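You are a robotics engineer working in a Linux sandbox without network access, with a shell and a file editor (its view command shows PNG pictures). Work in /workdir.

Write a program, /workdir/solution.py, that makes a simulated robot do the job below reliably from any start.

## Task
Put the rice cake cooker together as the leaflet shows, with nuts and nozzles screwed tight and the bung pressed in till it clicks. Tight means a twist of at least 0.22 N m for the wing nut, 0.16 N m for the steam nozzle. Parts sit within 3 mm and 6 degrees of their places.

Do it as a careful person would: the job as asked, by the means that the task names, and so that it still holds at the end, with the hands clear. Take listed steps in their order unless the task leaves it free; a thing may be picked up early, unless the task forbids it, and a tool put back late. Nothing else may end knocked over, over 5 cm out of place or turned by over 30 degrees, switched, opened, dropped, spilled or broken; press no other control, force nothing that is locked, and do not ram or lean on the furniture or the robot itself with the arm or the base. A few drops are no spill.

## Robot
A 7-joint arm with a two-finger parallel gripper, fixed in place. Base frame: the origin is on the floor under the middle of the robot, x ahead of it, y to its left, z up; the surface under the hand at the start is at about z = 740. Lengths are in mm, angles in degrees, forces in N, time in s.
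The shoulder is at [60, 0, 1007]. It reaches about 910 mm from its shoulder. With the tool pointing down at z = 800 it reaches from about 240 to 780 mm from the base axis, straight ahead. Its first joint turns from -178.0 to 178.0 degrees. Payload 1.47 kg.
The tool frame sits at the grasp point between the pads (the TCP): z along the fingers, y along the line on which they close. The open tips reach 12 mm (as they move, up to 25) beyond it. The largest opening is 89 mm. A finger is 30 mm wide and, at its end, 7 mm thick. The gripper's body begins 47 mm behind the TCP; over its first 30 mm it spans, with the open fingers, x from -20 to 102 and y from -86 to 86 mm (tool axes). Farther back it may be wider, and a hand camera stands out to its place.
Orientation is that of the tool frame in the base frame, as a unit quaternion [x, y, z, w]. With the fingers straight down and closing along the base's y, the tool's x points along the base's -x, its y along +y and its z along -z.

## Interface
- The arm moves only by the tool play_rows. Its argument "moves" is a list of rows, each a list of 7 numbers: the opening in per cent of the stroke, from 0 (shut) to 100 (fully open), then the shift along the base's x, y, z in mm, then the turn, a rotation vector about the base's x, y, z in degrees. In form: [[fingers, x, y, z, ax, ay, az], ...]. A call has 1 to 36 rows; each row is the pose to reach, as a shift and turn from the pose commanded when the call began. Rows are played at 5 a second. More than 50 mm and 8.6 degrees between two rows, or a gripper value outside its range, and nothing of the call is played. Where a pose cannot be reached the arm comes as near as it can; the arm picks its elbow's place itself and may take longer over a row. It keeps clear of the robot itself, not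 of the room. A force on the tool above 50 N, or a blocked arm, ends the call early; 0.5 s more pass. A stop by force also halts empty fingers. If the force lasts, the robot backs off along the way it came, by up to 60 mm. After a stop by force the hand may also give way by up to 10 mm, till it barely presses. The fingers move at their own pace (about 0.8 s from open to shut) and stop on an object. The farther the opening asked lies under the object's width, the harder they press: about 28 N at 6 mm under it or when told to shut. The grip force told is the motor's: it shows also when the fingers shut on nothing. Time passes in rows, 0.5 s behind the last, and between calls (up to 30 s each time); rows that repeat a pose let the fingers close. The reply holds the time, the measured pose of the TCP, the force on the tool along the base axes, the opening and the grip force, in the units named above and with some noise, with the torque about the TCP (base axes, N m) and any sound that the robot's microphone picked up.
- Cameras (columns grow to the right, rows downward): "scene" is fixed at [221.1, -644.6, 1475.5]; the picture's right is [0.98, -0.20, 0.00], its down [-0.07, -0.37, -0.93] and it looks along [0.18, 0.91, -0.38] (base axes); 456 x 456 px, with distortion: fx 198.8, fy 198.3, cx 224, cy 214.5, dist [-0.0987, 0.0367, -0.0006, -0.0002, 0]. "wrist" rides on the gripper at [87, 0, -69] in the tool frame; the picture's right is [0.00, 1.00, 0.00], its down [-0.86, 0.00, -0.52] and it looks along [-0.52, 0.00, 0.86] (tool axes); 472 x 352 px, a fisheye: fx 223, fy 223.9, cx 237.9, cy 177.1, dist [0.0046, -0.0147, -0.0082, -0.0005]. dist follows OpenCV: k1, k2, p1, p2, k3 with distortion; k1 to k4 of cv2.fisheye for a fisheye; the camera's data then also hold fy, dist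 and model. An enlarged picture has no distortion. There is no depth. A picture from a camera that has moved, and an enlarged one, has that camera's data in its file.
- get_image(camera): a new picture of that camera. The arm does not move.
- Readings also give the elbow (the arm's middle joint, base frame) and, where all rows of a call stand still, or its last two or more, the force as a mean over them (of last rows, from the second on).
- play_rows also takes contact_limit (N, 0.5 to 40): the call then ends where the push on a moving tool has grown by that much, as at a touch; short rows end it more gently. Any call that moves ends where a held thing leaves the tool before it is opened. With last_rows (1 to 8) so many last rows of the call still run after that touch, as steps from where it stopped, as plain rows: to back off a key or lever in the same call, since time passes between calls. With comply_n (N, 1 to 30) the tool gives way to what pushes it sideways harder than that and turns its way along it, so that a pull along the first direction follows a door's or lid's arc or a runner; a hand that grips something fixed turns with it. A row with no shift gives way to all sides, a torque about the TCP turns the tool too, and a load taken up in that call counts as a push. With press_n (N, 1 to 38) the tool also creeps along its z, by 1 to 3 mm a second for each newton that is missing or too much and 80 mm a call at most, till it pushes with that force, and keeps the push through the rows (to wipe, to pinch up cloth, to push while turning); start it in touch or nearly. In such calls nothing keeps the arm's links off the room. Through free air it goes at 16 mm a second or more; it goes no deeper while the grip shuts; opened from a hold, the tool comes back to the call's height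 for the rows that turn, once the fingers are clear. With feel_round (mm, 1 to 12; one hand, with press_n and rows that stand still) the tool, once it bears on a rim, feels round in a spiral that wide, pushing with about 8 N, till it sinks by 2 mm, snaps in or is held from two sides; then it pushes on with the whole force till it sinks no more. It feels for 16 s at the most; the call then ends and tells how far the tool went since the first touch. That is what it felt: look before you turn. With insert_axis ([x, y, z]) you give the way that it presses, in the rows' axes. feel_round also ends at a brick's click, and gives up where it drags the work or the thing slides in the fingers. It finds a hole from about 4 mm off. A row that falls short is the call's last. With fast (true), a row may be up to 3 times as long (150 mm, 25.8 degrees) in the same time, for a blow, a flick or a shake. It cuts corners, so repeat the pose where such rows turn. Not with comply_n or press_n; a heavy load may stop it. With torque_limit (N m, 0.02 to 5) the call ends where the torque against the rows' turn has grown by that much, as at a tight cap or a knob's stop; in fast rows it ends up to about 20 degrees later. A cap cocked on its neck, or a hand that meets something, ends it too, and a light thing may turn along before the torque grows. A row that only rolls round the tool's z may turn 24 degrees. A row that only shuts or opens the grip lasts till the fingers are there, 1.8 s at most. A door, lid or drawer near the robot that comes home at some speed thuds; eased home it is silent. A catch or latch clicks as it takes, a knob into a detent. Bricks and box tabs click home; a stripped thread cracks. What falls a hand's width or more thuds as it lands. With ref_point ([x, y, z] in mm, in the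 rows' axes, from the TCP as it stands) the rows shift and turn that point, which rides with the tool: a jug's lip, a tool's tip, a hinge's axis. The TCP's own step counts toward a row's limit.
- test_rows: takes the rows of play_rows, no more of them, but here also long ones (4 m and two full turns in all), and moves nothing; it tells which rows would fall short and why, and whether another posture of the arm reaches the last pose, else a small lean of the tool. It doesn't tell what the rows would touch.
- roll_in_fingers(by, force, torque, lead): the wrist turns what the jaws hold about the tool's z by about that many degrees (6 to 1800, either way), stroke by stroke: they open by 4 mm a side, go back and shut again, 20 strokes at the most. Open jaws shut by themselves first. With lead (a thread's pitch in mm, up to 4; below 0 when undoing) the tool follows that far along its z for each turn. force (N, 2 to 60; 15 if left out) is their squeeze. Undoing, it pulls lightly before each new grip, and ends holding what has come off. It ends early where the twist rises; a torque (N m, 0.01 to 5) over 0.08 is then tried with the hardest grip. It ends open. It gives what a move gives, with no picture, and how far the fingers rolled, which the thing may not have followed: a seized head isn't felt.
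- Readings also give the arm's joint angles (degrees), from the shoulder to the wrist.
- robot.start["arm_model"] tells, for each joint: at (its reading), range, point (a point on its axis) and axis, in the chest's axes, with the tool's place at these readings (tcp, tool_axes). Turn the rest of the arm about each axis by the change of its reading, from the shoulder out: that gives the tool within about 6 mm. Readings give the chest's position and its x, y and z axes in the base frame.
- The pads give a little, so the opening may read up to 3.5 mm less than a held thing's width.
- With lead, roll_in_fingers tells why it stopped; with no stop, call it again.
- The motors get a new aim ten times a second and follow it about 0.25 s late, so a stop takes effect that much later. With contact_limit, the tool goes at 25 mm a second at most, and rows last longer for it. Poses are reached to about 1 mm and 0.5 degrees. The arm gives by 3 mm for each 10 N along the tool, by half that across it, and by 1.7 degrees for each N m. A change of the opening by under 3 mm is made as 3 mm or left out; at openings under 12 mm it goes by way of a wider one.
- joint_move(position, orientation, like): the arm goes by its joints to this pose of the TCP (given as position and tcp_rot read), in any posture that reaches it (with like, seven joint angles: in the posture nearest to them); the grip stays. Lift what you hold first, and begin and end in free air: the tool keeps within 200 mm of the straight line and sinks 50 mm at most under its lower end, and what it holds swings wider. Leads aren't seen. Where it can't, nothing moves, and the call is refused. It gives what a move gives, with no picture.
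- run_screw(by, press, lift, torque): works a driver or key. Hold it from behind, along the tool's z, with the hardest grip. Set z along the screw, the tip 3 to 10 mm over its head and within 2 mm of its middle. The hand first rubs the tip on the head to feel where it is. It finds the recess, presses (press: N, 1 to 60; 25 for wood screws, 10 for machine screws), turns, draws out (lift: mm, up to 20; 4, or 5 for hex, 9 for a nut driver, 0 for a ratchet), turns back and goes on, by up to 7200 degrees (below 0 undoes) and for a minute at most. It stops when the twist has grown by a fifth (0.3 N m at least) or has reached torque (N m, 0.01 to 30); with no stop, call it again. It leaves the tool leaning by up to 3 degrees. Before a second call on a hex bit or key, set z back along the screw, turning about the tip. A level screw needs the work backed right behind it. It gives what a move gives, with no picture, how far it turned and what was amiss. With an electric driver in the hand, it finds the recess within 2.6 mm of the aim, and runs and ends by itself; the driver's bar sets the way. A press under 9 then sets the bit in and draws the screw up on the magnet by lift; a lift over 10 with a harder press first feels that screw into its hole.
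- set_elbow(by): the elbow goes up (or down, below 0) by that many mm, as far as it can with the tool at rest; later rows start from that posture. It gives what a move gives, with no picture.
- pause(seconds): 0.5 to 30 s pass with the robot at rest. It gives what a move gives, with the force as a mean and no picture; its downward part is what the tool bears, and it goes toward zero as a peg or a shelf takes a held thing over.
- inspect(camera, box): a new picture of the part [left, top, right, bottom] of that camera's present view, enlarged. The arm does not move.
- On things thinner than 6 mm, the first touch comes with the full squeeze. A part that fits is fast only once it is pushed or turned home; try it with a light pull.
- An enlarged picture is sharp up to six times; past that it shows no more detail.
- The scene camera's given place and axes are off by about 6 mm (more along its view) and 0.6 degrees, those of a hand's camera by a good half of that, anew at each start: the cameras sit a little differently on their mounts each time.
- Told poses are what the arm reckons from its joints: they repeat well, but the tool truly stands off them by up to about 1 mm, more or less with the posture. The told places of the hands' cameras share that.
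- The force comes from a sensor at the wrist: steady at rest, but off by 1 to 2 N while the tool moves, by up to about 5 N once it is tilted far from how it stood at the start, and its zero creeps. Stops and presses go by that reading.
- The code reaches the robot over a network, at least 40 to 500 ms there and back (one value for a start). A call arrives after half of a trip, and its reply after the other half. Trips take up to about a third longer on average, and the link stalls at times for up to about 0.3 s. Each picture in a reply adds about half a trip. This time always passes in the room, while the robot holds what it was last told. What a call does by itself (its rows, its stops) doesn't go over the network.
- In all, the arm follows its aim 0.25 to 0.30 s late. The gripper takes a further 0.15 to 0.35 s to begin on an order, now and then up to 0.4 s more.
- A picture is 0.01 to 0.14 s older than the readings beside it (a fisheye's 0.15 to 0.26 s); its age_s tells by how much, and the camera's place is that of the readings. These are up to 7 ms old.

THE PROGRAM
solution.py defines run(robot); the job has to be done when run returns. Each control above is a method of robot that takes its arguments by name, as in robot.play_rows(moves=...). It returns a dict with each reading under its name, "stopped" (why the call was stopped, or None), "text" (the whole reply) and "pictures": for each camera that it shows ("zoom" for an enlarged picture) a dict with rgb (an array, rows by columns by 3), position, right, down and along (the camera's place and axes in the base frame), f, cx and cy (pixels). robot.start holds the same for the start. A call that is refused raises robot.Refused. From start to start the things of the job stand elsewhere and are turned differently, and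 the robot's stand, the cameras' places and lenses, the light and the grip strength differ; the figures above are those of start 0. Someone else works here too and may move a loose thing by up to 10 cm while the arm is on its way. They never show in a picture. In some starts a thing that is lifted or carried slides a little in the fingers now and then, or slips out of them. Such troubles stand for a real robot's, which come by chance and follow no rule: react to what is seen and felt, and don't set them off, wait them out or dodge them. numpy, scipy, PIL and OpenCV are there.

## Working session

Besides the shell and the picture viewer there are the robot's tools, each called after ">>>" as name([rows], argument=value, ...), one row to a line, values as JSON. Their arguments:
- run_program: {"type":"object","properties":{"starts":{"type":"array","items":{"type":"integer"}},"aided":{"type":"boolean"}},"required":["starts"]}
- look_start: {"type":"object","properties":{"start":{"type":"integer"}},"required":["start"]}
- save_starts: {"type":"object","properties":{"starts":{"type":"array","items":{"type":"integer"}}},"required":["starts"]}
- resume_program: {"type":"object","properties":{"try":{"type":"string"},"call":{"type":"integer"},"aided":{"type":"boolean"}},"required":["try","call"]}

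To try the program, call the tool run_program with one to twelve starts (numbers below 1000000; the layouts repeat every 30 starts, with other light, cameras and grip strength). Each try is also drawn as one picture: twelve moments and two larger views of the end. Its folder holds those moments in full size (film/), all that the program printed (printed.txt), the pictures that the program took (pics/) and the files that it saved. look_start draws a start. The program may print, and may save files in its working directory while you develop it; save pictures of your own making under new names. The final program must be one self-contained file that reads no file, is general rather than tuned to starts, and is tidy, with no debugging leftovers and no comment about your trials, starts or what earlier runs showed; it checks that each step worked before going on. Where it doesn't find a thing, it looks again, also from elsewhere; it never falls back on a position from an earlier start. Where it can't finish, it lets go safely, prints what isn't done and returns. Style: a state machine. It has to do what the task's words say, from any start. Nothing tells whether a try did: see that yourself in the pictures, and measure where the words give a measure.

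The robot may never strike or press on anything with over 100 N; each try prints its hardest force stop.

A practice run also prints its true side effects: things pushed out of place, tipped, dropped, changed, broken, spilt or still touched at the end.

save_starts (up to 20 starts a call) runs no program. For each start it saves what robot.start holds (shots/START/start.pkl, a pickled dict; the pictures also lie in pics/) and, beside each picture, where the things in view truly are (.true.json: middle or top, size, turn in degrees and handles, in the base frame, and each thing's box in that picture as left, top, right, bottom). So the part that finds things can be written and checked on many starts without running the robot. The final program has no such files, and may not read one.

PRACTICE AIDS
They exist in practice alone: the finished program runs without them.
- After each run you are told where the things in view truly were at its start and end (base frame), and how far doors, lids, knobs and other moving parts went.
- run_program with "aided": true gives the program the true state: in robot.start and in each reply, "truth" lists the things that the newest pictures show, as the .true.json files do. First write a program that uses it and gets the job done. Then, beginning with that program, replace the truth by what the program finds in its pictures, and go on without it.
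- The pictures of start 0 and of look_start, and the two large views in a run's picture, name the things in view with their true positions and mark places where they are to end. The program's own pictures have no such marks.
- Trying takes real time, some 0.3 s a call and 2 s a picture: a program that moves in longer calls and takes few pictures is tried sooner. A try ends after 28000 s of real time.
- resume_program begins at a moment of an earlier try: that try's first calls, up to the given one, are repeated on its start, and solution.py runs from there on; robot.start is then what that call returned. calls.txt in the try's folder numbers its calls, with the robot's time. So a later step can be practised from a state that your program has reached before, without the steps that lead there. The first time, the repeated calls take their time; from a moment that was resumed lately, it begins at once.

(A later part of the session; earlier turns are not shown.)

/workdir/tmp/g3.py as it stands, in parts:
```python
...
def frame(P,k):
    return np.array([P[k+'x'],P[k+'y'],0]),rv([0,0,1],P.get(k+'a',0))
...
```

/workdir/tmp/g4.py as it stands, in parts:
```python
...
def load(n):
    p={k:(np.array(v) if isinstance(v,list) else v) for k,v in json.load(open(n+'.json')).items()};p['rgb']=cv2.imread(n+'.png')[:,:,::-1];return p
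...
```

```bash
cd /workdir; df -h . | tail -1; grep -rhi "leaflet" runs/*/printed.txt | head -5; grep -l -i leaflet -r runs shots start0 2>/dev/null | head; grep -h "joint_move" -B1 runs/009_start0/calls.txt | head -40; grep -rh REFUSED runs/*/printed.txt | head; ls runs/005_start0 runs/005_start0/pics | head -30
```

```text
/dev/vda        252G  1.6G   80G   2% /
1 3.8 s joint_move
--
26 39.8 s play_rows
27 42.3 s joint_move
--
33 49.8 s get_image
34 52.4 s joint_move
--
41 62.9 s get_image
42 65.9 s joint_move
--
50 75.3 s inspect
51 81.6 s joint_move
--
61 92.3 s play_rows
62 96.8 s joint_move
--
85 126.1 s play_rows
86 131.5 s joint_move
--
94 141.4 s inspect
95 147.1 s joint_move
--
103 155.9 s get_image
104 159.1 s joint_move
--
113 169.0 s test_rows
114 172.3 s joint_move
115 174.9 s joint_move
REFUSED it found no way there; nothing moved None
REFUSED it found no way there; nothing moved None
REFUSED it found no way there; nothing moved None
REFUSED it found no way there; nothing moved None
REFUSED it found no way there; nothing moved None
REFUSED it found no way there; nothing moved None
REFUSED it found no way there; nothing moved [ 5.44865632e+00  2.89121679e+01  1.20711153e-02  1.33299297e+02
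REFUSED it found no way there; nothing moved [ 5.45289406e+00  1.56078546e+01  1.06496324e-02  1.34772732e+02
runs/005_start0:
calls.txt
film
film.png
log.pkl
pics
printed.txt
solution.py

runs/005_start0/pics:
000_scene.json
000_scene.png
000_wrist.json
000_wrist.png
003_zoom.json
003_zoom.png
005_zoom.json
005_zoom.png
007_zoom.json
007_zoom.png
008_zoom.json
008_zoom.png
012_zoom.json
012_zoom.png
013_zoom.json
013_zoom.png
016_zoom.json
016_zoom.png
017_zoom.json
017_zoom.png
```

```bash
mkdir -p /workdir/src /workdir/data; cd /workdir; cat > src/a_geom.py <<'E'
"""Puts the rice cake cooker together: plate, ring, lid, wing nuts, nozzles, bung, tubes.

Lengths are in mm and angles in degrees. A pose is a 4 x 4 matrix in the base frame.
"""
import itertools

import cv2
import numpy as np
from scipy.optimize import least_squares
from scipy.spatial.transform import Rotation

TABLE = 740.0
SHOULDER = np.array([60.0, 0.0, 1007.0])
X, Y, Z = np.eye(3)


class Trouble(Exception):
    """A step did not go as planned."""


# ---------------------------------------------------------------- geometry

def unit(v):
    v = np.asarray(v, float)
    return v / np.linalg.norm(v)


def wrap(angle, period=360):
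    return (angle + period / 2) % period - period / 2


def heading(angle):
    return np.array([np.cos(np.radians(angle)), np.sin(np.radians(angle)), 0.0])


def bearing(v):
    return float(np.degrees(np.arctan2(v[1], v[0])))


def polar(azimuth, radius, z):
    """A point given round the shoulder's axis."""
    return heading(azimuth) * radius + [SHOULDER[0], SHOULDER[1], z]


def azimuth_of(point):
    return bearing(point - SHOULDER)


def flat(v):
    return float(np.hypot(v[0], v[1]))


def shift(v):
    pose = np.eye(4)
    pose[:3, 3] = v
    return pose


def turn(axis, angle=1.0):
    """The pose turned by angle times the length of axis."""
    pose = np.eye(4)
    pose[:3, :3] = cv2.Rodrigues(np.radians(angle) * np.asarray(axis, float))[0]
    return pose


def turn_about(point, axis, angle=1.0):
    return shift(point) @ turn(axis, angle) @ shift(-np.asarray(point, float))


def inverse(pose):
    return np.linalg.inv(pose)


def apply(pose, points):
    return np.asarray(points, float) @ pose[:3, :3].T + pose[:3, 3]


def place_of(pose):
    return pose[:3, 3].copy()


def rotation_between(a, b):
    """The rotation vector, in base axes, that takes pose a to pose b."""
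    return Rotation.from_matrix(b[:3, :3] @ a[:3, :3].T).as_rotvec(degrees=True)


def angle_between(u, v):
    return float(np.degrees(np.arccos(np.clip(unit(u) @ unit(v), -1, 1))))


def tool_pose(point, camera_side, lean=0.0, toward=0.0):
    """Fingers down at point, camera on that side, then leant so that the tips point toward a bearing."""
    return shift(point) @ turn(heading(toward - 90), lean) @ turn(Z, camera_side) @ turn(X, 180)


def circle(centre, radius, count):
    angles = np.linspace(0, 2 * np.pi, count, endpoint=False)
    return np.asarray(centre, float) + radius * np.c_[np.cos(angles), np.sin(angles), 0 * angles]


class Kinematics:
    """The arm as seven joint axes, from the model that the robot tells."""

    def __init__(self, start):
        model, chest = start["arm_model"], np.array(start["chest position"], float)
        self.rest = np.array(model["at"], float)
        self.limits = np.array(model["range"], float)
        self.points = np.array(model["point"], float) + chest
        self.axes = np.array([unit(axis) for axis in model["axis"]])
        self.tool = shift(np.array(model["tcp"]) + chest)
        self.tool[:3, :3] = Rotation.from_matrix(np.array(model["tool_axes"]).T).as_matrix()

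    def forward(self, joints):
        """The tool's pose, and a point and the direction of each joint axis."""
        rotation, offset, points, axes = np.eye(3), np.zeros(3), [], []
        for point, axis, angle in zip(self.points, self.axes, np.radians(joints - self.rest)):
            points.append(rotation @ point + offset)
            axes.append(rotation @ axis)
            rotation = rotation @ cv2.Rodrigues(axis * angle)[0]
            offset = points[-1] - rotation @ point
        pose = shift(offset)
        pose[:3, :3] = rotation
        return pose @ self.tool, np.array(points), np.array(axes)

    def solve(self, goal, seed=None):
        """Joint angles for the goal, with the elbow up and every joint off its limits, or None."""
        if np.linalg.norm(apply(goal, [0, 0, -247]) - SHOULDER) > 730:
            return None
        joints = np.array([azimuth_of(place_of(goal)), 10, 0, 70, 0, 60, 0] if seed is None else seed, float)
        if seed is None:
            joints[6] = rotation_between(self.forward(joints)[0], goal) @ -Z
        for step in range(40):
            pose, points, axes = self.forward(joints)
            error = np.r_[(goal[:3, 3] - pose[:3, 3]) / 300, cv2.Rodrigues(goal[:3, :3] @ pose[:3, :3].T)[0].ravel()]
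            swing = -np.radians(joints[2]) * 0.7 * (seed is None and step < 20)
            if np.linalg.norm(error) < 5e-4 and abs(swing) < 0.01:
                inside = (joints > self.limits[:, 0] + 4) & (joints < self.limits[:, 1] - 4)
                return joints if inside.all() and joints[3] < 150 else None
            jacobian = np.vstack([np.cross(axes, pose[:3, 3] - points).T / 300, axes.T])
            back = jacobian.T @ np.linalg.inv(jacobian @ jacobian.T + 1e-4 * np.eye(6))
            change = back @ error + (np.eye(7) - back @ jacobian)[:, 2] * swing
            joints = joints + np.degrees(change) * min(1, 0.5 / np.abs(change).max())
            joints[[4, 6]] = wrap(joints[[4, 6]])
        return None
E
cat > dev/c1.py <<'E'

import pickle
def run(robot):
    kin=Kinematics(robot.start); log=[]
    st={'r':robot.start}
    def jm(T):
        q=kin.solve(T)
        if q is None: print('no ik',T[:3,3]); return False
        try: r=robot.joint_move(position=[float(x) for x in T[:3,3]],orientation=[float(x) for x in Rotation.from_matrix(T[:3,:3]).as_quat()],like=[float(x) for x in q])
        except robot.Refused as e:
            print('REFUSED',e,np.round(q),st['r']['joint angles']); return False
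        print('jm',r['time'],np.round(q),r['joint angles'],np.round(r['position']-T[:3,3],1),r['stopped']); st['r']=r
        return True
    def keep(tag,r):
        for c,p in r['pictures'].items():
            p=dict(p); p['rgb']=cv2.imencode('.png',p['rgb'])[1]
            log.append(dict(tag=tag,pic=p,reply={k:v for k,v in r.items() if k not in('pictures','text')}))
        return r
    az0=azimuth_of(np.array(robot.start['position']))
    azs=[-70,-35,0,35,70,105]
    if az0>17: azs=azs[::-1]
    jm(tool_pose(polar(az0,480,1126),az0,31,az0))
    drum=None
    for az in azs:
        jm(tool_pose(polar(az,480,1126),az,31,az))
        r=keep('survey',robot.get_image(camera='wrist'))
        keep('survey2',robot.inspect(camera='wrist',box=[88,10,388,310]))
        for t in r['truth']:
            if t['name']=='cooker drum': drum=np.array(t['centre'],float)
    drum[2]=840; az=azimuth_of(drum)
    for side,lean,dist in((0,31,230),(80,0,230),(-80,0,230),(150,0,300)):
        for extra in (0,10,20):
            T=tool_pose(drum,az+side,lean+extra,az)
            T=T@shift(-(np.array([87,0,-69])+dist*np.array([-.5174,0,.8558])))
            if kin.solve(T) is not None: break
        if jm(T):
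            h=int(223*np.arctan(130/dist))
            keep('drum',robot.inspect(camera='wrist',box=[238-h,177-h,238+h,177+h]))
    pickle.dump(dict(log=log,start={k:v for k,v in robot.start.items() if k!='pictures'}),open('log.pkl','wb'))
E
cat src/a_geom.py dev/c1.py > solution.py; python - <<'E'
import pickle,time
exec(open('/workdir/src/a_geom.py').read())
s=pickle.load(open('/workdir/shots/3/start.pkl','rb'))
k=Kinematics(s)
for az in(-70,0,105):
    t=time.time();print(k.solve(tool_pose(polar(az,480,1126),az,31,az)),time.time()-t)
for side in (0,80,-80,150,170,-170,180):
    t=time.time();print(k.solve(tool_pose(polar(0,600,800),side)),time.time()-t)
print(tool_pose(polar(0,480,1126),0,31,0))
print(k.solve(tool_pose(polar(0,650,767),0,62,0)))
E
```

```text
[-6.99948879e+01 -2.25030151e+01 -2.93679057e-03  1.25161750e+02
 -6.93298176e-03  4.63460187e+01 -1.86045024e-03] 0.001840829849243164
[ 1.89257461e-02 -2.24974855e+01  5.22042430e-03  1.25157260e+02
 -1.84204279e-02  4.63449808e+01  2.59441890e-02] 0.0013608932495117188
[ 1.05016404e+02 -2.24538371e+01  3.71409538e-03  1.25121795e+02
 -1.63189350e-02  4.63367912e+01  2.08469280e-02] 0.0010302066802978516
[ 1.72966453e-02  3.60051014e+01  3.73902972e-03  9.50321999e+01
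 -7.14615001e-03  4.89679496e+01  1.51778942e-02] 0.001435995101928711
[ 5.28001853e-02  3.59952309e+01 -3.35611870e-02  9.50489292e+01
  2.19582293e-02  4.89611041e+01 -7.99985994e+01] 0.0015769004821777344
[-1.96031386e-02  3.59988018e+01  4.07834280e-02  9.50428769e+01
 -3.60343735e-02  4.89636059e+01  8.00272098e+01] 0.0013914108276367188
[ 9.04568314e-02  3.59859627e+01 -8.29250084e-02  9.50646609e+01
  6.04222089e-02  4.89546988e+01 -1.50026141e+02] 0.0013947486877441406
[ 1.06437909e-01  3.59854112e+01 -1.04258079e-01  9.50656179e+01
  7.70392014e-02  4.89543218e+01 -1.70038331e+02] 0.0013391971588134766
[-7.51995499e-02  3.59860182e+01  1.11118903e-01  9.50645958e+01
 -9.08075887e-02  4.89547451e+01  1.70064493e+02] 0.001331329345703125
None 0.0013914108276367188
[[ 8.57167301e-01 -5.43279926e-17  5.15038075e-01  5.40000000e+02]
 [-8.74598040e-18 -1.00000000e+00 -9.09276934e-17  0.00000000e+00]
 [ 5.15038075e-01  7.34357326e-17 -8.57167301e-01  1.12600000e+03]
 [ 0.00000000e+00  0.00000000e+00  0.00000000e+00  1.00000000e+00]]
[ 2.69702160e-02  5.29340752e+01 -1.17574437e-03  1.17943494e+02
  2.04393766e-02 -5.28722955e+01  1.09068103e-03]
```

>>> run_program(starts=[0,1,2,3], aided=true)

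```text
start 0: the program ran to its end; ended at 43 s after 27 calls; force stops 0; side effects: none; picture: runs/028_start0/film.png
truly, at the start (base frame, mm): cooker drum middle [530.0, 440.0, 800.0], turned -41.0 degrees; splash plate middle [775.0, 261.0, 786.0], turned 54.0 degrees; sealing ring middle [655.0, 77.0, 744.0], turned 140.0 degrees; cooker lid middle [397.0, 722.0, 755.0], turned -58.0 degrees; bamboo tube middle [135.0, 515.0, 795.0], turned -98.0 degrees; bamboo tube middle [260.0, 526.0, 795.0], turned -170.0 degrees; bamboo tube middle [98.0, 600.0, 795.0], turned -29.0 degrees; wing nut middle [292.0, 427.0, 748.0], turned -16.0 degrees; wing nut middle [570.0, 175.0, 748.0], turned 125.0 degrees; steam nozzle middle [453.0, 283.0, 751.0], turned -125.0 degrees; steam nozzle middle [390.0, 335.0, 751.0], turned 158.0 degrees; steam nozzle middle [339.0, 382.0, 751.0], turned -58.0 degrees; filler bung middle [605.0, 265.0, 755.0], turned 169.0 degrees
truly, at the end (base frame, mm): cooker drum middle [530.0, 440.0, 800.0], turned -41.0 degrees; splash plate middle [775.0, 261.0, 786.0], turned 54.0 degrees; sealing ring middle [655.0, 77.0, 744.0], turned 140.0 degrees; cooker lid middle [397.0, 722.0, 755.0], turned -58.0 degrees; bamboo tube middle [135.0, 515.0, 795.0], turned -98.0 degrees; bamboo tube middle [260.0, 526.0, 795.0], turned -170.0 degrees; bamboo tube middle [98.0, 600.0, 795.0], turned -29.0 degrees; wing nut middle [292.0, 427.0, 748.0], turned -16.0 degrees; wing nut middle [570.0, 175.0, 748.0], turned 125.0 degrees; steam nozzle middle [453.0, 283.0, 751.0], turned -125.0 degrees; steam nozzle middle [390.0, 335.0, 751.0], turned 158.0 degrees; steam nozzle middle [339.0, 382.0, 751.0], turned -58.0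 degrees; filler bung middle [605.0, 265.0, 755.0], turned 169.0 degrees
jm 3.8 [ 35. -23.   0. 125.  -0.  46.   0.] [34.5, -22.5, 0.7, 124.9, 0.6, 46.7, -0.5] [-0.2 -0.2  1.1] None
jm 6.2 [105. -22.   0. 125.  -0.  46.   0.] [102.1, -22.5, 2.5, 125.2, 1.4, 46.2, -1.2] [-0.2  0.3 -0.4] None
jm 9.8 [ 70. -23.   0. 125.  -0.  46.   0.] [68.1, -22.5, 1.7, 125.1, 1.1, 46.5, -0.6] [-1.2 -0.1  0. ] None
jm 12.7 [ 35. -23.   0. 125.  -0.  46.   0.] [36.2, -22.7, -1.0, 125.4, -0.2, 46.2, 0.1] [-1.1 -0.1  0.1] None
jm 16.4 [  0. -23.   0. 125.  -0.  46.   0.] [0.5, -22.3, -0.4, 125.0, -0.1, 46.6, -0.1] [-0.2  0.4 -0.4] None
jm 19.4 [-35. -23.   0. 125.  -0.  46.   0.] [-35.7, -22.5, 0.6, 125.1, 0.4, 46.5, -0.3] [-0.3  0.2 -0.1] None
jm 23.0 [-70. -23.  -0. 125.  -0.  46.   0.] [-68.8, -22.5, -0.9, 125.3, -0.5, 46.0, 0.2] [ 1.1  0.2 -0.5] None
jm 28.1 [ 43.   9.   0. 120.  -0.  21.   0.] [40.6, 8.6, 2.4, 119.5, -0.2, 20.9, 0.0] [ 0.5 -0.9  0.1] None
jm 32.1 [ 46.  38.   0.  63.  -0.  79. -77.] [44.1, 38.4, 3.0, 62.7, -1.9, 79.0, -76.3] [-0.2 -0.3 -0.7] None
jm 36.7 [40. 38. -0. 63.  0. 79. 77.] [41.1, 38.3, -1.4, 62.7, 1.0, 78.9, 76.7] [-0.1  0.1  0.4] None
jm 42.6 [  46.   22.    0.   78.   -0.   80. -147.] [42.5, 22.2, 5.2, 78.1, -2.0, 79.8, -145.5] [-0.1  0.2 -0.1] None

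start 1: the program ran to its end; ended at 29 s after 25 calls; force stops 0; side effects: none; picture: runs/028_start1/film.png
truly, at the start (base frame, mm): cooker drum middle [507.0, 46.0, 800.0], turned -95.0 degrees; splash plate middle [595.0, -190.0, 786.0], turned -93.0 degrees; sealing ring middle [400.0, -257.0, 744.0], turned 17.0 degrees; cooker lid middle [589.0, 364.0, 755.0], turned -95.0 degrees; bamboo tube middle [319.0, 434.0, 795.0], turned 19.0 degrees; bamboo tube middle [410.0, 418.0, 795.0], turned -5.0 degrees; bamboo tube middle [329.0, 354.0, 795.0], turned 97.0 degrees; wing nut middle [421.0, 234.0, 748.0], turned -140.0 degrees; wing nut middle [337.0, 48.0, 748.0], turned -11.0 degrees; steam nozzle middle [349.0, 139.0, 751.0], turned 160.0 degrees; steam nozzle middle [291.0, 122.0, 751.0], turned 116.0 degrees; steam nozzle middle [317.0, -66.0, 751.0], turned 40.0 degrees; filler bung middle [541.0, -343.0, 755.0], turned -85.0 degrees
truly, at the end (base frame, mm): cooker drum middle [507.0, 46.0, 800.0], turned -95.0 degrees; splash plate middle [595.0, -190.0, 786.0], turned -93.0 degrees; sealing ring middle [400.0, -257.0, 744.0], turned 17.0 degrees; cooker lid middle [589.0, 364.0, 755.0], turned -95.0 degrees; bamboo tube middle [319.0, 434.0, 795.0], turned 19.0 degrees; bamboo tube middle [410.0, 418.0, 795.0], turned -5.0 degrees; bamboo tube middle [329.0, 354.0, 795.0], turned 97.0 degrees; wing nut middle [421.0, 234.0, 748.0], turned -140.0 degrees; wing nut middle [337.0, 48.0, 748.0], turned -11.0 degrees; steam nozzle middle [349.0, 139.0, 751.0], turned 160.0 degrees; steam nozzle middle [291.0, 122.0, 751.0], turned 116.0 degrees; steam nozzle middle [317.0, -66.0, 751.0], turned 40.0 degrees; filler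 bung middle [541.0, -343.0, 755.0], turned -85.0 degrees
jm 3.6 [-35. -23.  -0. 125.  -0.  46.  -0.] [-34.9, -22.6, -0.2, 125.2, 0.1, 46.2, -0.1] [0.  0.3 0.7] None
jm 5.2 [-70. -23.  -0. 125.   0.  46.  -0.] [-69.1, -22.4, -0.8, 125.0, -0.6, 46.5, 0.5] [-0.4 -0.   0. ] None
jm 7.0 [-35. -23.  -0. 125.  -0.  46.  -0.] [-36.0, -22.5, 0.9, 125.1, 0.3, 46.5, -0.3] [ 0.   0.6 -0.1] None
jm 9.7 [  0. -23.  -0. 125.  -0.  46.   0.] [-0.1, -22.6, 0.0, 125.2, -0.1, 46.3, 0.2] [-0.4 -1.3 -0.2] None
jm 11.7 [ 35. -23.   0. 125.  -0.  46.   0.] [35.5, -22.5, -0.4, 125.0, -0.5, 46.7, 0.2] [-0.6 -0.2  0.1] None
jm 14.3 [ 70. -23.   0. 125.  -0.  46.   0.] [68.0, -22.5, 1.7, 125.2, 1.1, 46.4, -0.8] [-0.1 -0.5 -0.4] None
jm 16.2 [105. -22.   0. 125.  -0.  46.   0.] [102.1, -22.6, 2.4, 125.3, 1.7, 46.3, -1.4] [ 0.1 -0.6  0.1] None
no ik [428.20993346  37.89184998 945.31876793]
jm 19.9 [ 10.  -3.   0. 120.   0.  63. -76.] [15.0, -2.4, -5.0, 119.5, -0.2, 62.8, -75.7] [0.3 0.7 0.4] None
jm 23.9 [  2.  -2.  -0. 120.  -0.  63.  76.] [7.2, -2.5, -5.2, 119.6, 0.0, 62.9, 76.3] [-0.6  1.   0.3] None
jm 29.2 [  10.  -17.    0.  124.    0.   73. -145.] [11.7, -16.9, -0.7, 124.2, -0.1, 72.7, -144.7] [-0.6  0.5  0.3] None

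start 2: the program ran to its end; ended at 39 s after 27 calls; force stops 0; side effects: none; picture: runs/028_start2/film.png
truly, at the start (base frame, mm): cooker drum middle [345.0, 490.0, 800.0], turned -45.0 degrees; splash plate middle [585.0, 391.0, 786.0], turned 48.0 degrees; sealing ring middle [430.0, 255.0, 744.0], turned 43.0 degrees; cooker lid middle [287.0, 792.0, 755.0], turned -33.0 degrees; bamboo tube middle [-17.0, 715.0, 795.0], turned 25.0 degrees; bamboo tube middle [149.0, 625.0, 795.0], turned 151.0 degrees; bamboo tube middle [76.0, 673.0, 795.0], turned -30.0 degrees; wing nut middle [100.0, 508.0, 748.0], turned -151.0 degrees; wing nut middle [612.0, 188.0, 748.0], turned -151.0 degrees; steam nozzle middle [283.0, 314.0, 751.0], turned -99.0 degrees; steam nozzle middle [84.0, 583.0, 751.0], turned -39.0 degrees; steam nozzle middle [158.0, 463.0, 751.0], turned -94.0 degrees; filler bung middle [720.0, 275.0, 755.0], turned -79.0 degrees
truly, at the end (base frame, mm): cooker drum middle [345.0, 490.0, 800.0], turned -45.0 degrees; splash plate middle [585.0, 391.0, 786.0], turned 48.0 degrees; sealing ring middle [430.0, 255.0, 744.0], turned 43.0 degrees; cooker lid middle [287.0, 792.0, 755.0], turned -33.0 degrees; bamboo tube middle [-17.0, 715.0, 795.0], turned 25.0 degrees; bamboo tube middle [149.0, 625.0, 795.0], turned 151.0 degrees; bamboo tube middle [76.0, 673.0, 795.0], turned -30.0 degrees; wing nut middle [100.0, 508.0, 748.0], turned -151.0 degrees; wing nut middle [612.0, 188.0, 748.0], turned -151.0 degrees; steam nozzle middle [283.0, 314.0, 751.0], turned -99.0 degrees; steam nozzle middle [84.0, 583.0, 751.0], turned -39.0 degrees; steam nozzle middle [158.0, 463.0, 751.0], turned -94.0 degrees; filler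 bung middle [720.0, 275.0, 755.0], turned -79.0 degrees
jm 2.5 [ 98. -22.   0. 125.  -0.  46.  -0.] [94.5, -22.4, 2.6, 125.0, 1.6, 46.4, -1.3] [ 0.1  0.4 -0.3] None
jm 3.6 [105. -22.   0. 125.  -0.  46.  -0.] [102.0, -22.5, 2.6, 125.0, 1.4, 46.6, -1.0] [-0.2 -0.5 -0.1] None
jm 7.0 [ 70. -22.   0. 125.  -0.  46.  -0.] [68.2, -22.4, 1.8, 124.9, 0.7, 46.6, -0.3] [-1.4  0.6 -0.2] None
jm 9.8 [ 35. -22.   0. 125.   0.  46.  -0.] [35.6, -22.5, -0.6, 125.1, -0.2, 46.5, 0.1] [ 0.  -0.8  0. ] None
jm 12.4 [ -0. -23.  -0. 125.   0.  46.  -0.] [0.2, -22.7, -0.3, 125.4, -0.2, 46.2, 0.0] [-1.  -1.4  0.3] None
jm 15.8 [-35. -22.  -0. 125.   0.  46.  -0.] [-34.1, -22.5, -0.5, 125.2, -0.6, 46.3, 0.7] [1.  1.8 0.3] None
jm 19.2 [-70. -22.  -0. 125.   0.  46.  -0.] [-68.6, -22.6, -1.0, 125.3, -0.7, 46.2, 0.5] [ 0.9  0.8 -0.1] None
jm 24.9 [ 60.  -5.   0. 136.   0.  18.  -0.] [57.8, -5.0, 2.1, 135.9, 1.1, 18.1, -1.2] [ 0.1  0.3 -0.4] None
jm 27.9 [ 63.  20.   0.  91.  -0.  69. -77.] [62.6, 20.0, 0.4, 90.9, -0.1, 69.1, -76.8] [-0.2 -0.1  0.4] None
jm 32.4 [57. 20. -0. 91.  0. 69. 77.] [56.4, 20.0, 0.4, 90.8, -0.1, 69.2, 76.7] [0.2 0.2 0.6] None
jm 38.3 [  63.    6.    0.  100.   -0.   74. -146.] [58.8, 6.0, 5.0, 99.7, -0.4, 74.3, -145.8] [0.2 0.3 0.2] None

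start 3: the program ran to its end; ended at 33 s after 27 calls; force stops 0; side effects: none; picture: runs/028_start3/film.png
truly, at the start (base frame, mm): cooker drum middle [461.0, 392.0, 800.0], turned -47.0 degrees; splash plate middle [671.0, 296.0, 786.0], turned -49.0 degrees; sealing ring middle [566.0, 148.0, 744.0], turned -45.0 degrees; cooker lid middle [324.0, 653.0, 755.0], turned -108.0 degrees; bamboo tube middle [109.0, 523.0, 795.0], turned -153.0 degrees; bamboo tube middle [175.0, 394.0, 795.0], turned -147.0 degrees; bamboo tube middle [229.0, 498.0, 795.0], turned 1.0 degrees; wing nut middle [263.0, 422.0, 748.0], turned 32.0 degrees; wing nut middle [399.0, 203.0, 751.0], turned -10.0 degrees; steam nozzle middle [340.0, 259.0, 751.0], turned 159.0 degrees; steam nozzle middle [301.0, 330.0, 751.0], turned -117.0 degrees; steam nozzle middle [483.0, 67.0, 751.0], turned 21.0 degrees; filler bung middle [702.0, 94.0, 755.0], turned -54.0 degrees
truly, at the end (base frame, mm): cooker drum middle [461.0, 392.0, 800.0], turned -47.0 degrees; splash plate middle [671.0, 296.0, 786.0], turned -49.0 degrees; sealing ring middle [566.0, 148.0, 744.0], turned -45.0 degrees; cooker lid middle [324.0, 653.0, 755.0], turned -108.0 degrees; bamboo tube middle [109.0, 523.0, 795.0], turned -153.0 degrees; bamboo tube middle [175.0, 394.0, 795.0], turned -147.0 degrees; bamboo tube middle [229.0, 498.0, 795.0], turned 1.0 degrees; wing nut middle [263.0, 422.0, 748.0], turned 32.0 degrees; wing nut middle [399.0, 203.0, 751.0], turned -10.0 degrees; steam nozzle middle [340.0, 259.0, 751.0], turned 159.0 degrees; steam nozzle middle [301.0, 330.0, 751.0], turned -117.0 degrees; steam nozzle middle [483.0, 67.0, 751.0], turned 21.0 degrees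; filler bung middle [702.0, 94.0, 755.0], turned -54.0 degrees
jm 3.5 [ 11. -22.   0. 125.  -0.  46.   0.] [11.4, -22.6, -0.4, 125.3, -0.1, 46.2, -0.1] [-0.4 -0.6 -1. ] None
jm 5.9 [-70. -23.  -0. 125.  -0.  46.  -0.] [-68.7, -22.5, -1.2, 125.1, -0.6, 46.3, 0.5] [-0.7 -0.3  0. ] None
jm 8.4 [-35. -23.   0. 125.  -0.  46.   0.] [-36.1, -22.5, 0.7, 125.1, 0.8, 46.4, -0.7] [-0.9 -0.9  0.1] None
jm 10.2 [  0. -22.   0. 125.  -0.  46.   0.] [0.0, -22.5, 0.1, 125.1, -0.4, 46.5, 0.5] [-0.8 -0.  -0.3] None
jm 12.7 [ 35. -22.   0. 125.  -0.  46.   0.] [35.5, -22.5, -0.5, 125.2, -0.3, 46.3, 0.1] [ 0.4 -0.9 -0.4] None
jm 14.4 [ 70. -22.   0. 125.  -0.  46.   0.] [68.0, -22.6, 1.7, 125.3, 1.2, 46.2, -1.0] [-0.5 -0.3 -0.1] None
jm 16.9 [105. -22.   0. 125.  -0.  46.   0.] [101.9, -22.6, 2.6, 125.3, 1.3, 46.2, -1.0] [ 1.5 -0.3 -0.3] None
jm 19.9 [ 44.  -6.   0. 137.  -0.  18.   0.] [44.7, -6.3, -0.2, 137.2, 0.1, 18.1, -0.1] [-0.7  0.3 -0.1] None
jm 23.4 [ 47.  19.   0.  93.  -0.  69. -77.] [46.5, 18.7, 1.3, 92.7, -0.6, 68.5, -76.4] [ 0.3 -0.1  0.4] None
jm 27.3 [41. 19. -0. 93.  0. 69. 77.] [41.8, 18.7, -0.9, 92.7, 0.5, 68.6, 76.4] [-0.3 -0.2 -0. ] None
jm 32.6 [  48.    5.    0.  101.   -0.   74. -146.] [40.4, 4.6, 8.1, 101.6, -0.6, 73.7, -145.8] [ 0.4  0.  -0. ] None
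```

```bash
cd /workdir; sed -i "s/^        print('jm',r\['time'\].*st\['r'\]=r/        st['r']=r/" dev/c1.py; cat src/a_geom.py dev/c1.py > solution.py
```

```text
(no output)
```

>>> run_program(starts=[4,5,6,7,8,9,10,11,12,13,14,15], aided=true)

```text
start 4: the program ran to its end; ended at 35 s after 25 calls; force stops 0; side effects: none; picture: runs/029_start4/film.png
truly, at the start (base frame, mm): cooker drum middle [470.0, 123.0, 800.0], turned -179.0 degrees; splash plate middle [550.0, -78.0, 786.0], turned -92.0 degrees; sealing ring middle [348.0, -211.0, 744.0], turned -162.0 degrees; cooker lid middle [530.0, 502.0, 755.0], turned 143.0 degrees; bamboo tube middle [425.0, 279.0, 795.0], turned 65.0 degrees; bamboo tube middle [299.0, 456.0, 795.0], turned -99.0 degrees; bamboo tube middle [288.0, 523.0, 795.0], turned 119.0 degrees; wing nut middle [349.0, -50.0, 748.0], turned -114.0 degrees; wing nut middle [292.0, -6.0, 748.0], turned -28.0 degrees; steam nozzle middle [267.0, 323.0, 751.0], turned 160.0 degrees; steam nozzle middle [336.0, 369.0, 751.0], turned 30.0 degrees; steam nozzle middle [506.0, 296.0, 751.0], turned -44.0 degrees; filler bung middle [495.0, -240.0, 755.0], turned -137.0 degrees
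truly, at the end (base frame, mm): cooker drum middle [470.0, 123.0, 800.0], turned -179.0 degrees; splash plate middle [550.0, -78.0, 786.0], turned -92.0 degrees; sealing ring middle [348.0, -211.0, 744.0], turned -162.0 degrees; cooker lid middle [530.0, 502.0, 755.0], turned 143.0 degrees; bamboo tube middle [425.0, 279.0, 795.0], turned 65.0 degrees; bamboo tube middle [299.0, 456.0, 795.0], turned -99.0 degrees; bamboo tube middle [288.0, 523.0, 795.0], turned 119.0 degrees; wing nut middle [349.0, -50.0, 748.0], turned -114.0 degrees; wing nut middle [292.0, -6.0, 748.0], turned -28.0 degrees; steam nozzle middle [267.0, 323.0, 751.0], turned 160.0 degrees; steam nozzle middle [336.0, 369.0, 751.0], turned 30.0 degrees; steam nozzle middle [506.0, 296.0, 751.0], turned -44.0 degrees; filler bung middle [495.0, -240.0, 755.0], turned -137.0 degrees
no ik [394.13425256 100.24027577 945.31876793]

start 5: the program ran to its end; ended at 38 s after 27 calls; force stops 0; side effects: none; picture: runs/029_start5/film.png
truly, at the start (base frame, mm): cooker drum middle [332.0, 412.0, 800.0], turned -45.0 degrees; splash plate middle [567.0, 323.0, 786.0], turned -38.0 degrees; sealing ring middle [444.0, 162.0, 744.0], turned -34.0 degrees; cooker lid middle [227.0, 692.0, 755.0], turned -28.0 degrees; bamboo tube middle [411.0, 566.0, 795.0], turned -137.0 degrees; bamboo tube middle [134.0, 372.0, 795.0], turned 56.0 degrees; bamboo tube middle [88.0, 536.0, 795.0], turned 168.0 degrees; wing nut middle [25.0, 580.0, 748.0], turned -65.0 degrees; wing nut middle [286.0, 219.0, 748.0], turned -13.0 degrees; steam nozzle middle [113.0, 475.0, 751.0], turned -172.0 degrees; steam nozzle middle [204.0, 320.0, 751.0], turned -81.0 degrees; steam nozzle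 middle [151.0, 516.0, 751.0], turned -167.0 degrees; filler bung middle [677.0, 181.0, 755.0], turned -92.0 degrees
truly, at the end (base frame, mm): cooker drum middle [332.0, 412.0, 800.0], turned -45.0 degrees; splash plate middle [567.0, 323.0, 786.0], turned -38.0 degrees; sealing ring middle [444.0, 162.0, 744.0], turned -34.0 degrees; cooker lid middle [227.0, 692.0, 755.0], turned -28.0 degrees; bamboo tube middle [411.0, 566.0, 795.0], turned -137.0 degrees; bamboo tube middle [134.0, 372.0, 795.0], turned 56.0 degrees; bamboo tube middle [88.0, 536.0, 795.0], turned 168.0 degrees; wing nut middle [25.0, 580.0, 748.0], turned -65.0 degrees; wing nut middle [286.0, 219.0, 748.0], turned -13.0 degrees; steam nozzle middle [113.0, 475.0, 751.0], turned -172.0 degrees; steam nozzle middle [204.0, 320.0, 751.0], turned -81.0 degrees; steam nozzle middle [151.0, 516.0, 751.0], turned -167.0 degrees; filler bung middle [677.0, 181.0, 755.0], turned -92.0 degrees

start 6: the program ran to its end; ended at 38 s after 27 calls; force stops 0; side effects: none; picture: runs/029_start6/film.png
truly, at the start (base frame, mm): cooker drum middle [404.0, 479.0, 800.0], turned -138.0 degrees; splash plate middle [577.0, 325.0, 786.0], turned -134.0 degrees; sealing ring middle [460.0, 184.0, 744.0], turned -45.0 degrees; cooker lid middle [205.0, 749.0, 755.0], turned 168.0 degrees; bamboo tube middle [104.0, 444.0, 795.0], turned 62.0 degrees; bamboo tube middle [93.0, 606.0, 795.0], turned -141.0 degrees; bamboo tube middle [98.0, 536.0, 795.0], turned 15.0 degrees; wing nut middle [21.0, 495.0, 748.0], turned 98.0 degrees; wing nut middle [717.0, 170.0, 748.0], turned -27.0 degrees; steam nozzle middle [218.0, 409.0, 751.0], turned 177.0 degrees; steam nozzle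 middle [184.0, 503.0, 751.0], turned -30.0 degrees; steam nozzle middle [319.0, 224.0, 751.0], turned -43.0 degrees; filler bung middle [646.0, 155.0, 755.0], turned -138.0 degrees
truly, at the end (base frame, mm): cooker drum middle [404.0, 479.0, 800.0], turned -138.0 degrees; splash plate middle [577.0, 325.0, 786.0], turned -134.0 degrees; sealing ring middle [460.0, 184.0, 744.0], turned -45.0 degrees; cooker lid middle [205.0, 749.0, 755.0], turned 168.0 degrees; bamboo tube middle [104.0, 444.0, 795.0], turned 62.0 degrees; bamboo tube middle [93.0, 606.0, 795.0], turned -141.0 degrees; bamboo tube middle [98.0, 536.0, 795.0], turned 15.0 degrees; wing nut middle [21.0, 495.0, 748.0], turned 98.0 degrees; wing nut middle [717.0, 170.0, 748.0], turned -27.0 degrees; steam nozzle middle [218.0, 409.0, 751.0], turned 177.0 degrees; steam nozzle middle [184.0, 503.0, 751.0], turned -30.0 degrees; steam nozzle middle [319.0, 224.0, 751.0], turned -43.0 degrees; filler bung middle [646.0, 155.0, 755.0], turned -138.0 degrees

start 7: the program ran to its end; ended at 30 s after 25 calls; force stops 0; side effects: none; picture: runs/029_start7/film.png
truly, at the start (base frame, mm): cooker drum middle [340.0, -348.0, 800.0], turned -134.0 degrees; splash plate middle [236.0, -583.0, 786.0], turned -132.0 degrees; sealing ring middle [66.0, -465.0, 744.0], turned -156.0 degrees; cooker lid middle [663.0, -279.0, 755.0], turned 140.0 degrees; bamboo tube middle [532.0, -82.0, 795.0], turned -41.0 degrees; bamboo tube middle [497.0, 15.0, 795.0], turned -76.0 degrees; bamboo tube middle [550.0, -163.0, 795.0], turned 86.0 degrees; wing nut middle [397.0, -156.0, 748.0], turned 148.0 degrees; wing nut middle [319.0, -161.0, 748.0], turned -143.0 degrees; steam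 nozzle middle [444.0, -478.0, 751.0], turned 156.0 degrees; steam nozzle middle [463.0, -180.0, 751.0], turned -159.0 degrees; steam nozzle middle [455.0, -105.0, 751.0], turned 70.0 degrees; filler bung middle [215.0, -740.0, 755.0], turned -68.0 degrees
truly, at the end (base frame, mm): cooker drum middle [340.0, -348.0, 800.0], turned -134.0 degrees; splash plate middle [236.0, -583.0, 786.0], turned -132.0 degrees; sealing ring middle [66.0, -465.0, 744.0], turned -156.0 degrees; cooker lid middle [663.0, -279.0, 755.0], turned 140.0 degrees; bamboo tube middle [532.0, -82.0, 795.0], turned -41.0 degrees; bamboo tube middle [497.0, 15.0, 795.0], turned -76.0 degrees; bamboo tube middle [550.0, -163.0, 795.0], turned 86.0 degrees; wing nut middle [397.0, -156.0, 748.0], turned 148.0 degrees; wing nut middle [319.0, -161.0, 748.0], turned -143.0 degrees; steam nozzle middle [444.0, -478.0, 751.0], turned 156.0 degrees; steam nozzle middle [463.0, -180.0, 751.0], turned -159.0 degrees; steam nozzle middle [455.0, -105.0, 751.0], turned 70.0 degrees; filler bung middle [215.0, -740.0, 755.0], turned -68.0 degrees
no ik [ 290.34748887 -286.28902188  945.31876793]

start 8: the program ran to its end; ended at 33 s after 27 calls; force stops 0; side effects: none; picture: runs/029_start8/film.png
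truly, at the start (base frame, mm): cooker drum middle [426.0, 399.0, 800.0], turned -55.0 degrees; splash plate middle [619.0, 277.0, 786.0], turned 135.0 degrees; sealing ring middle [606.0, 24.0, 744.0], turned 28.0 degrees; cooker lid middle [296.0, 692.0, 755.0], turned -147.0 degrees; bamboo tube middle [153.0, 440.0, 795.0], turned 142.0 degrees; bamboo tube middle [24.0, 555.0, 795.0], turned 58.0 degrees; bamboo tube middle [117.0, 601.0, 795.0], turned 122.0 degrees; wing nut middle [42.0, 473.0, 748.0], turned 151.0 degrees; wing nut middle [407.0, 170.0, 751.0], turned 18.0 degrees; steam nozzle middle [285.0, 286.0, 751.0], turned -78.0 degrees; steam nozzle middle [186.0, 494.0, 751.0], turned 23.0 degrees; steam nozzle middle [187.0, 351.0, 751.0], turned -163.0 degrees; filler bung middle [535.0, 157.0, 755.0], turned -53.0 degrees
truly, at the end (base frame, mm): cooker drum middle [426.0, 399.0, 800.0], turned -55.0 degrees; splash plate middle [619.0, 277.0, 786.0], turned 135.0 degrees; sealing ring middle [606.0, 24.0, 744.0], turned 28.0 degrees; cooker lid middle [296.0, 692.0, 755.0], turned -147.0 degrees; bamboo tube middle [153.0, 440.0, 795.0], turned 142.0 degrees; bamboo tube middle [24.0, 555.0, 795.0], turned 58.0 degrees; bamboo tube middle [117.0, 601.0, 795.0], turned 122.0 degrees; wing nut middle [42.0, 473.0, 748.0], turned 151.0 degrees; wing nut middle [407.0, 170.0, 751.0], turned 18.0 degrees; steam nozzle middle [285.0, 286.0, 751.0], turned -78.0 degrees; steam nozzle middle [186.0, 494.0, 751.0], turned 23.0 degrees; steam nozzle middle [187.0, 351.0, 751.0], turned -163.0 degrees; filler bung middle [535.0, 157.0, 755.0], turned -53.0 degrees

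start 9: the program ran to its end; ended at 37 s after 27 calls; force stops 0; side effects: none; picture: runs/029_start9/film.png
truly, at the start (base frame, mm): cooker drum middle [310.0, 464.0, 800.0], turned 137.0 degrees; splash plate middle [566.0, 395.0, 786.0], turned -43.0 degrees; sealing ring middle [455.0, 228.0, 744.0], turned -150.0 degrees; cooker lid middle [173.0, 779.0, 755.0], turned -148.0 degrees; bamboo tube middle [-68.0, 685.0, 795.0], turned 36.0 degrees; bamboo tube middle [26.0, 611.0, 795.0], turned -99.0 degrees; bamboo tube middle [180.0, 567.0, 795.0], turned -138.0 degrees; wing nut middle [26.0, 528.0, 748.0], turned -9.0 degrees; wing nut middle [120.0, 601.0, 748.0], turned 13.0 degrees; steam nozzle middle [53.0, 456.0, 751.0], turned 167.0 degrees; steam nozzle middle [193.0, 351.0, 751.0], turned 80.0 degrees; steam nozzle middle [122.0, 406.0, 751.0], turned 91.0 degrees; filler bung middle [622.0, 173.0, 755.0], turned -96.0 degrees
truly, at the end (base frame, mm): cooker drum middle [310.0, 464.0, 800.0], turned 137.0 degrees; splash plate middle [566.0, 395.0, 786.0], turned -43.0 degrees; sealing ring middle [455.0, 228.0, 744.0], turned -150.0 degrees; cooker lid middle [173.0, 779.0, 755.0], turned -148.0 degrees; bamboo tube middle [-68.0, 685.0, 795.0], turned 36.0 degrees; bamboo tube middle [26.0, 611.0, 795.0], turned -99.0 degrees; bamboo tube middle [180.0, 567.0, 795.0], turned -138.0 degrees; wing nut middle [26.0, 528.0, 748.0], turned -9.0 degrees; wing nut middle [120.0, 601.0, 748.0], turned 13.0 degrees; steam nozzle middle [53.0, 456.0, 751.0], turned 167.0 degrees; steam nozzle middle [193.0, 351.0, 751.0], turned 80.0 degrees; steam nozzle middle [122.0, 406.0, 751.0], turned 91.0 degrees; filler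 bung middle [622.0, 173.0, 755.0], turned -96.0 degrees

start 10: the program ran to its end; ended at 41 s after 27 calls; force stops 0; side effects: none; picture: runs/029_start10/film.png
truly, at the start (base frame, mm): cooker drum middle [449.0, 440.0, 800.0], turned -134.0 degrees; splash plate middle [706.0, 323.0, 786.0], turned 67.0 degrees; sealing ring middle [496.0, 133.0, 744.0], turned 129.0 degrees; cooker lid middle [287.0, 715.0, 755.0], turned -22.0 degrees; bamboo tube middle [254.0, 494.0, 795.0], turned -84.0 degrees; bamboo tube middle [82.0, 589.0, 795.0], turned -72.0 degrees; bamboo tube middle [154.0, 592.0, 795.0], turned -129.0 degrees; wing nut middle [120.0, 512.0, 748.0], turned 42.0 degrees; wing nut middle [650.0, 163.0, 748.0], turned 43.0 degrees; steam nozzle middle [205.0, 358.0, 751.0], turned -151.0 degrees; steam nozzle middle [157.0, 442.0, 751.0], turned 98.0 degrees; steam nozzle middle [328.0, 240.0, 751.0], turned -166.0 degrees; filler bung middle [723.0, 110.0, 755.0], turned 67.0 degrees
truly, at the end (base frame, mm): cooker drum middle [449.0, 440.0, 800.0], turned -134.0 degrees; splash plate middle [706.0, 323.0, 786.0], turned 67.0 degrees; sealing ring middle [496.0, 133.0, 744.0], turned 129.0 degrees; cooker lid middle [287.0, 715.0, 755.0], turned -22.0 degrees; bamboo tube middle [254.0, 494.0, 795.0], turned -84.0 degrees; bamboo tube middle [82.0, 589.0, 795.0], turned -72.0 degrees; bamboo tube middle [154.0, 592.0, 795.0], turned -129.0 degrees; wing nut middle [120.0, 512.0, 748.0], turned 42.0 degrees; wing nut middle [650.0, 163.0, 748.0], turned 43.0 degrees; steam nozzle middle [205.0, 358.0, 751.0], turned -151.0 degrees; steam nozzle middle [157.0, 442.0, 751.0], turned 98.0 degrees; steam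 nozzle middle [328.0, 240.0, 751.0], turned -166.0 degrees; filler bung middle [723.0, 110.0, 755.0], turned 67.0 degrees

start 11: the program ran to its end; ended at 37 s after 27 calls; force stops 0; side effects: none; picture: runs/029_start11/film.png
truly, at the start (base frame, mm): cooker drum middle [451.0, 313.0, 800.0], turned -45.0 degrees; splash plate middle [713.0, 227.0, 786.0], turned 45.0 degrees; sealing ring middle [669.0, -23.0, 744.0], turned -29.0 degrees; cooker lid middle [308.0, 605.0, 755.0], turned -119.0 degrees; bamboo tube middle [148.0, 413.0, 795.0], turned -79.0 degrees; bamboo tube middle [238.0, 323.0, 795.0], turned -136.0 degrees; bamboo tube middle [179.0, 502.0, 795.0], turned -64.0 degrees; wing nut middle [472.0, 94.0, 748.0], turned 130.0 degrees; wing nut middle [570.0, 108.0, 748.0], turned -148.0 degrees; steam nozzle middle [627.0, 385.0, 751.0], turned 63.0 degrees; steam nozzle middle [546.0, 163.0, 751.0], turned -102.0 degrees; steam nozzle middle [277.0, 238.0, 751.0], turned -101.0 degrees; filler bung middle [845.0, 93.0, 755.0], turned -67.0 degrees
truly, at the end (base frame, mm): cooker drum middle [451.0, 313.0, 800.0], turned -45.0 degrees; splash plate middle [713.0, 227.0, 786.0], turned 45.0 degrees; sealing ring middle [669.0, -23.0, 744.0], turned -29.0 degrees; cooker lid middle [308.0, 605.0, 755.0], turned -119.0 degrees; bamboo tube middle [148.0, 413.0, 795.0], turned -79.0 degrees; bamboo tube middle [238.0, 323.0, 795.0], turned -136.0 degrees; bamboo tube middle [179.0, 502.0, 795.0], turned -64.0 degrees; wing nut middle [472.0, 94.0, 748.0], turned 130.0 degrees; wing nut middle [570.0, 108.0, 748.0], turned -148.0 degrees; steam nozzle middle [627.0, 385.0, 751.0], turned 63.0 degrees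; steam nozzle middle [546.0, 163.0, 751.0], turned -102.0 degrees; steam nozzle middle [277.0, 238.0, 751.0], turned -101.0 degrees; filler bung middle [845.0, 93.0, 755.0], turned -67.0 degrees

start 12: the program ran to its end; ended at 34 s after 25 calls; force stops 0; side effects: none; picture: runs/029_start12/film.png
truly, at the start (base frame, mm): cooker drum middle [500.0, -73.0, 800.0], turned -88.0 degrees; splash plate middle [603.0, -317.0, 786.0], turned 4.0 degrees; sealing ring middle [393.0, -395.0, 744.0], turned -27.0 degrees; cooker lid middle [518.0, 180.0, 755.0], turned 91.0 degrees; bamboo tube middle [344.0, 203.0, 795.0], turned -28.0 degrees; bamboo tube middle [563.0, 369.0, 795.0], turned 17.0 degrees; bamboo tube middle [405.0, 317.0, 795.0], turned 50.0 degrees; wing nut middle [333.0, 261.0, 748.0], turned -30.0 degrees; wing nut middle [310.0, -193.0, 748.0], turned 96.0 degrees; steam nozzle middle [324.0, 54.0, 751.0], turned 79.0 degrees; steam nozzle middle [358.0, 113.0, 751.0], turned -153.0 degrees; steam nozzle middle [334.0, -57.0, 751.0], turned 18.0 degrees; filler bung middle [671.0, -118.0, 755.0], turned 37.0 degrees
truly, at the end (base frame, mm): cooker drum middle [500.0, -73.0, 800.0], turned -88.0 degrees; splash plate middle [603.0, -317.0, 786.0], turned 4.0 degrees; sealing ring middle [393.0, -395.0, 744.0], turned -27.0 degrees; cooker lid middle [518.0, 180.0, 755.0], turned 91.0 degrees; bamboo tube middle [344.0, 203.0, 795.0], turned -28.0 degrees; bamboo tube middle [563.0, 369.0, 795.0], turned 17.0 degrees; bamboo tube middle [405.0, 317.0, 795.0], turned 50.0 degrees; wing nut middle [310.0, -193.0, 748.0], turned 96.0 degrees; steam nozzle middle [324.0, 54.0, 751.0], turned 79.0 degrees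; steam nozzle middle [358.0, 113.0, 751.0], turned -153.0 degrees; steam nozzle middle [334.0, -57.0, 751.0], turned 18.0 degrees; filler bung middle [671.0, -118.0, 755.0], turned 37.0 degrees
no ik [421.8619414  -60.03618573 945.31876793]

start 13: the program ran to its end; ended at 45 s after 27 calls; force stops 0; side effects: none; picture: runs/029_start13/film.png
truly, at the start (base frame, mm): cooker drum middle [380.0, 384.0, 800.0], turned -45.0 degrees; splash plate middle [657.0, 345.0, 786.0], turned -26.0 degrees; sealing ring middle [483.0, 153.0, 744.0], turned -140.0 degrees; cooker lid middle [265.0, 650.0, 755.0], turned 109.0 degrees; bamboo tube middle [136.0, 509.0, 795.0], turned 39.0 degrees; bamboo tube middle [481.0, 515.0, 795.0], turned -126.0 degrees; bamboo tube middle [50.0, 568.0, 795.0], turned 97.0 degrees; wing nut middle [201.0, 328.0, 748.0], turned 50.0 degrees; wing nut middle [621.0, 58.0, 748.0], turned 34.0 degrees; steam nozzle middle [283.0, 214.0, 751.0], turned -91.0 degrees; steam nozzle middle [225.0, 266.0, 751.0], turned -111.0 degrees; steam nozzle middle [335.0, 184.0, 751.0], turned -139.0 degrees; filler bung middle [698.0, 204.0, 755.0], turned 80.0 degrees
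truly, at the end (base frame, mm): cooker drum middle [380.0, 384.0, 800.0], turned -45.0 degrees; splash plate middle [657.0, 345.0, 786.0], turned -26.0 degrees; sealing ring middle [483.0, 153.0, 744.0], turned -140.0 degrees; cooker lid middle [265.0, 650.0, 755.0], turned 109.0 degrees; bamboo tube middle [136.0, 509.0, 795.0], turned 39.0 degrees; bamboo tube middle [481.0, 515.0, 795.0], turned -126.0 degrees; bamboo tube middle [50.0, 568.0, 795.0], turned 97.0 degrees; wing nut middle [201.0, 328.0, 748.0], turned 50.0 degrees; wing nut middle [621.0, 58.0, 748.0], turned 34.0 degrees; steam nozzle middle [283.0, 214.0, 751.0], turned -91.0 degrees; steam nozzle middle [225.0, 266.0, 751.0], turned -111.0 degrees; steam nozzle middle [335.0, 184.0, 751.0], turned -139.0 degrees; filler bung middle [698.0, 204.0, 755.0], turned 80.0 degrees

start 14: the program ran to its end; ended at 34 s after 27 calls; force stops 0; side effects: none; picture: runs/029_start14/film.png
truly, at the start (base frame, mm): cooker drum middle [398.0, 489.0, 800.0], turned -48.0 degrees; splash plate middle [667.0, 407.0, 786.0], turned 98.0 degrees; sealing ring middle [541.0, 198.0, 744.0], turned -3.0 degrees; cooker lid middle [275.0, 699.0, 755.0], turned -42.0 degrees; bamboo tube middle [29.0, 620.0, 795.0], turned 9.0 degrees; bamboo tube middle [14.0, 719.0, 795.0], turned 63.0 degrees; bamboo tube middle [119.0, 588.0, 795.0], turned -78.0 degrees; wing nut middle [195.0, 471.0, 748.0], turned 44.0 degrees; wing nut middle [370.0, 296.0, 748.0], turned 148.0 degrees; steam nozzle middle [148.0, 534.0, 751.0], turned 23.0 degrees; steam nozzle middle [306.0, 371.0, 751.0], turned -179.0 degrees; steam nozzle middle [212.0, 413.0, 751.0], turned 111.0 degrees; filler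 bung middle [701.0, 257.0, 755.0], turned -19.0 degrees
truly, at the end (base frame, mm): cooker drum middle [398.0, 489.0, 800.0], turned -48.0 degrees; splash plate middle [667.0, 407.0, 786.0], turned 98.0 degrees; sealing ring middle [541.0, 198.0, 744.0], turned -3.0 degrees; cooker lid middle [275.0, 699.0, 755.0], turned -42.0 degrees; bamboo tube middle [29.0, 620.0, 795.0], turned 9.0 degrees; bamboo tube middle [14.0, 719.0, 795.0], turned 63.0 degrees; bamboo tube middle [119.0, 588.0, 795.0], turned -78.0 degrees; wing nut middle [195.0, 471.0, 748.0], turned 44.0 degrees; wing nut middle [370.0, 296.0, 748.0], turned 148.0 degrees; steam nozzle middle [148.0, 534.0, 751.0], turned 23.0 degrees; steam nozzle middle [306.0, 371.0, 751.0], turned -179.0 degrees; steam nozzle middle [212.0, 413.0, 751.0], turned 111.0 degrees; filler bung middle [701.0, 257.0, 755.0], turned -19.0 degrees

start 15: the program ran to its end; ended at 29 s after 25 calls; force stops 0; side effects: none; picture: runs/029_start15/film.png
truly, at the start (base frame, mm): cooker drum middle [490.0, 103.0, 800.0], turned -90.0 degrees; splash plate middle [609.0, -181.0, 786.0], turned 26.0 degrees; sealing ring middle [378.0, -210.0, 744.0], turned -152.0 degrees; cooker lid middle [549.0, 404.0, 755.0], turned 86.0 degrees; bamboo tube middle [357.0, 332.0, 795.0], turned -136.0 degrees; bamboo tube middle [340.0, 405.0, 795.0], turned 129.0 degrees; bamboo tube middle [407.0, 539.0, 795.0], turned 118.0 degrees; wing nut middle [327.0, 270.0, 748.0], turned 30.0 degrees; wing nut middle [320.0, 139.0, 748.0], turned -9.0 degrees; steam nozzle middle [672.0, 80.0, 751.0], turned -79.0 degrees; steam nozzle middle [336.0, -10.0, 751.0], turned -117.0 degrees; steam nozzle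 middle [398.0, 270.0, 751.0], turned 34.0 degrees; filler bung middle [642.0, -336.0, 755.0], turned 153.0 degrees
truly, at the end (base frame, mm): cooker drum middle [490.0, 103.0, 800.0], turned -90.0 degrees; splash plate middle [609.0, -181.0, 786.0], turned 26.0 degrees; sealing ring middle [378.0, -210.0, 744.0], turned -152.0 degrees; cooker lid middle [549.0, 404.0, 755.0], turned 86.0 degrees; bamboo tube middle [357.0, 332.0, 795.0], turned -136.0 degrees; bamboo tube middle [340.0, 405.0, 795.0], turned 129.0 degrees; bamboo tube middle [407.0, 539.0, 795.0], turned 118.0 degrees; wing nut middle [327.0, 270.0, 748.0], turned 30.0 degrees; wing nut middle [320.0, 139.0, 748.0], turned -9.0 degrees; steam nozzle middle [672.0, 80.0, 751.0], turned -79.0 degrees; steam nozzle middle [336.0, -10.0, 751.0], turned -117.0 degrees; steam nozzle middle [398.0, 270.0, 751.0], turned 34.0 degrees; filler bung middle [642.0, -336.0, 755.0], turned 153.0 degrees
no ik [412.97280761  84.54930043 945.31876793]
```

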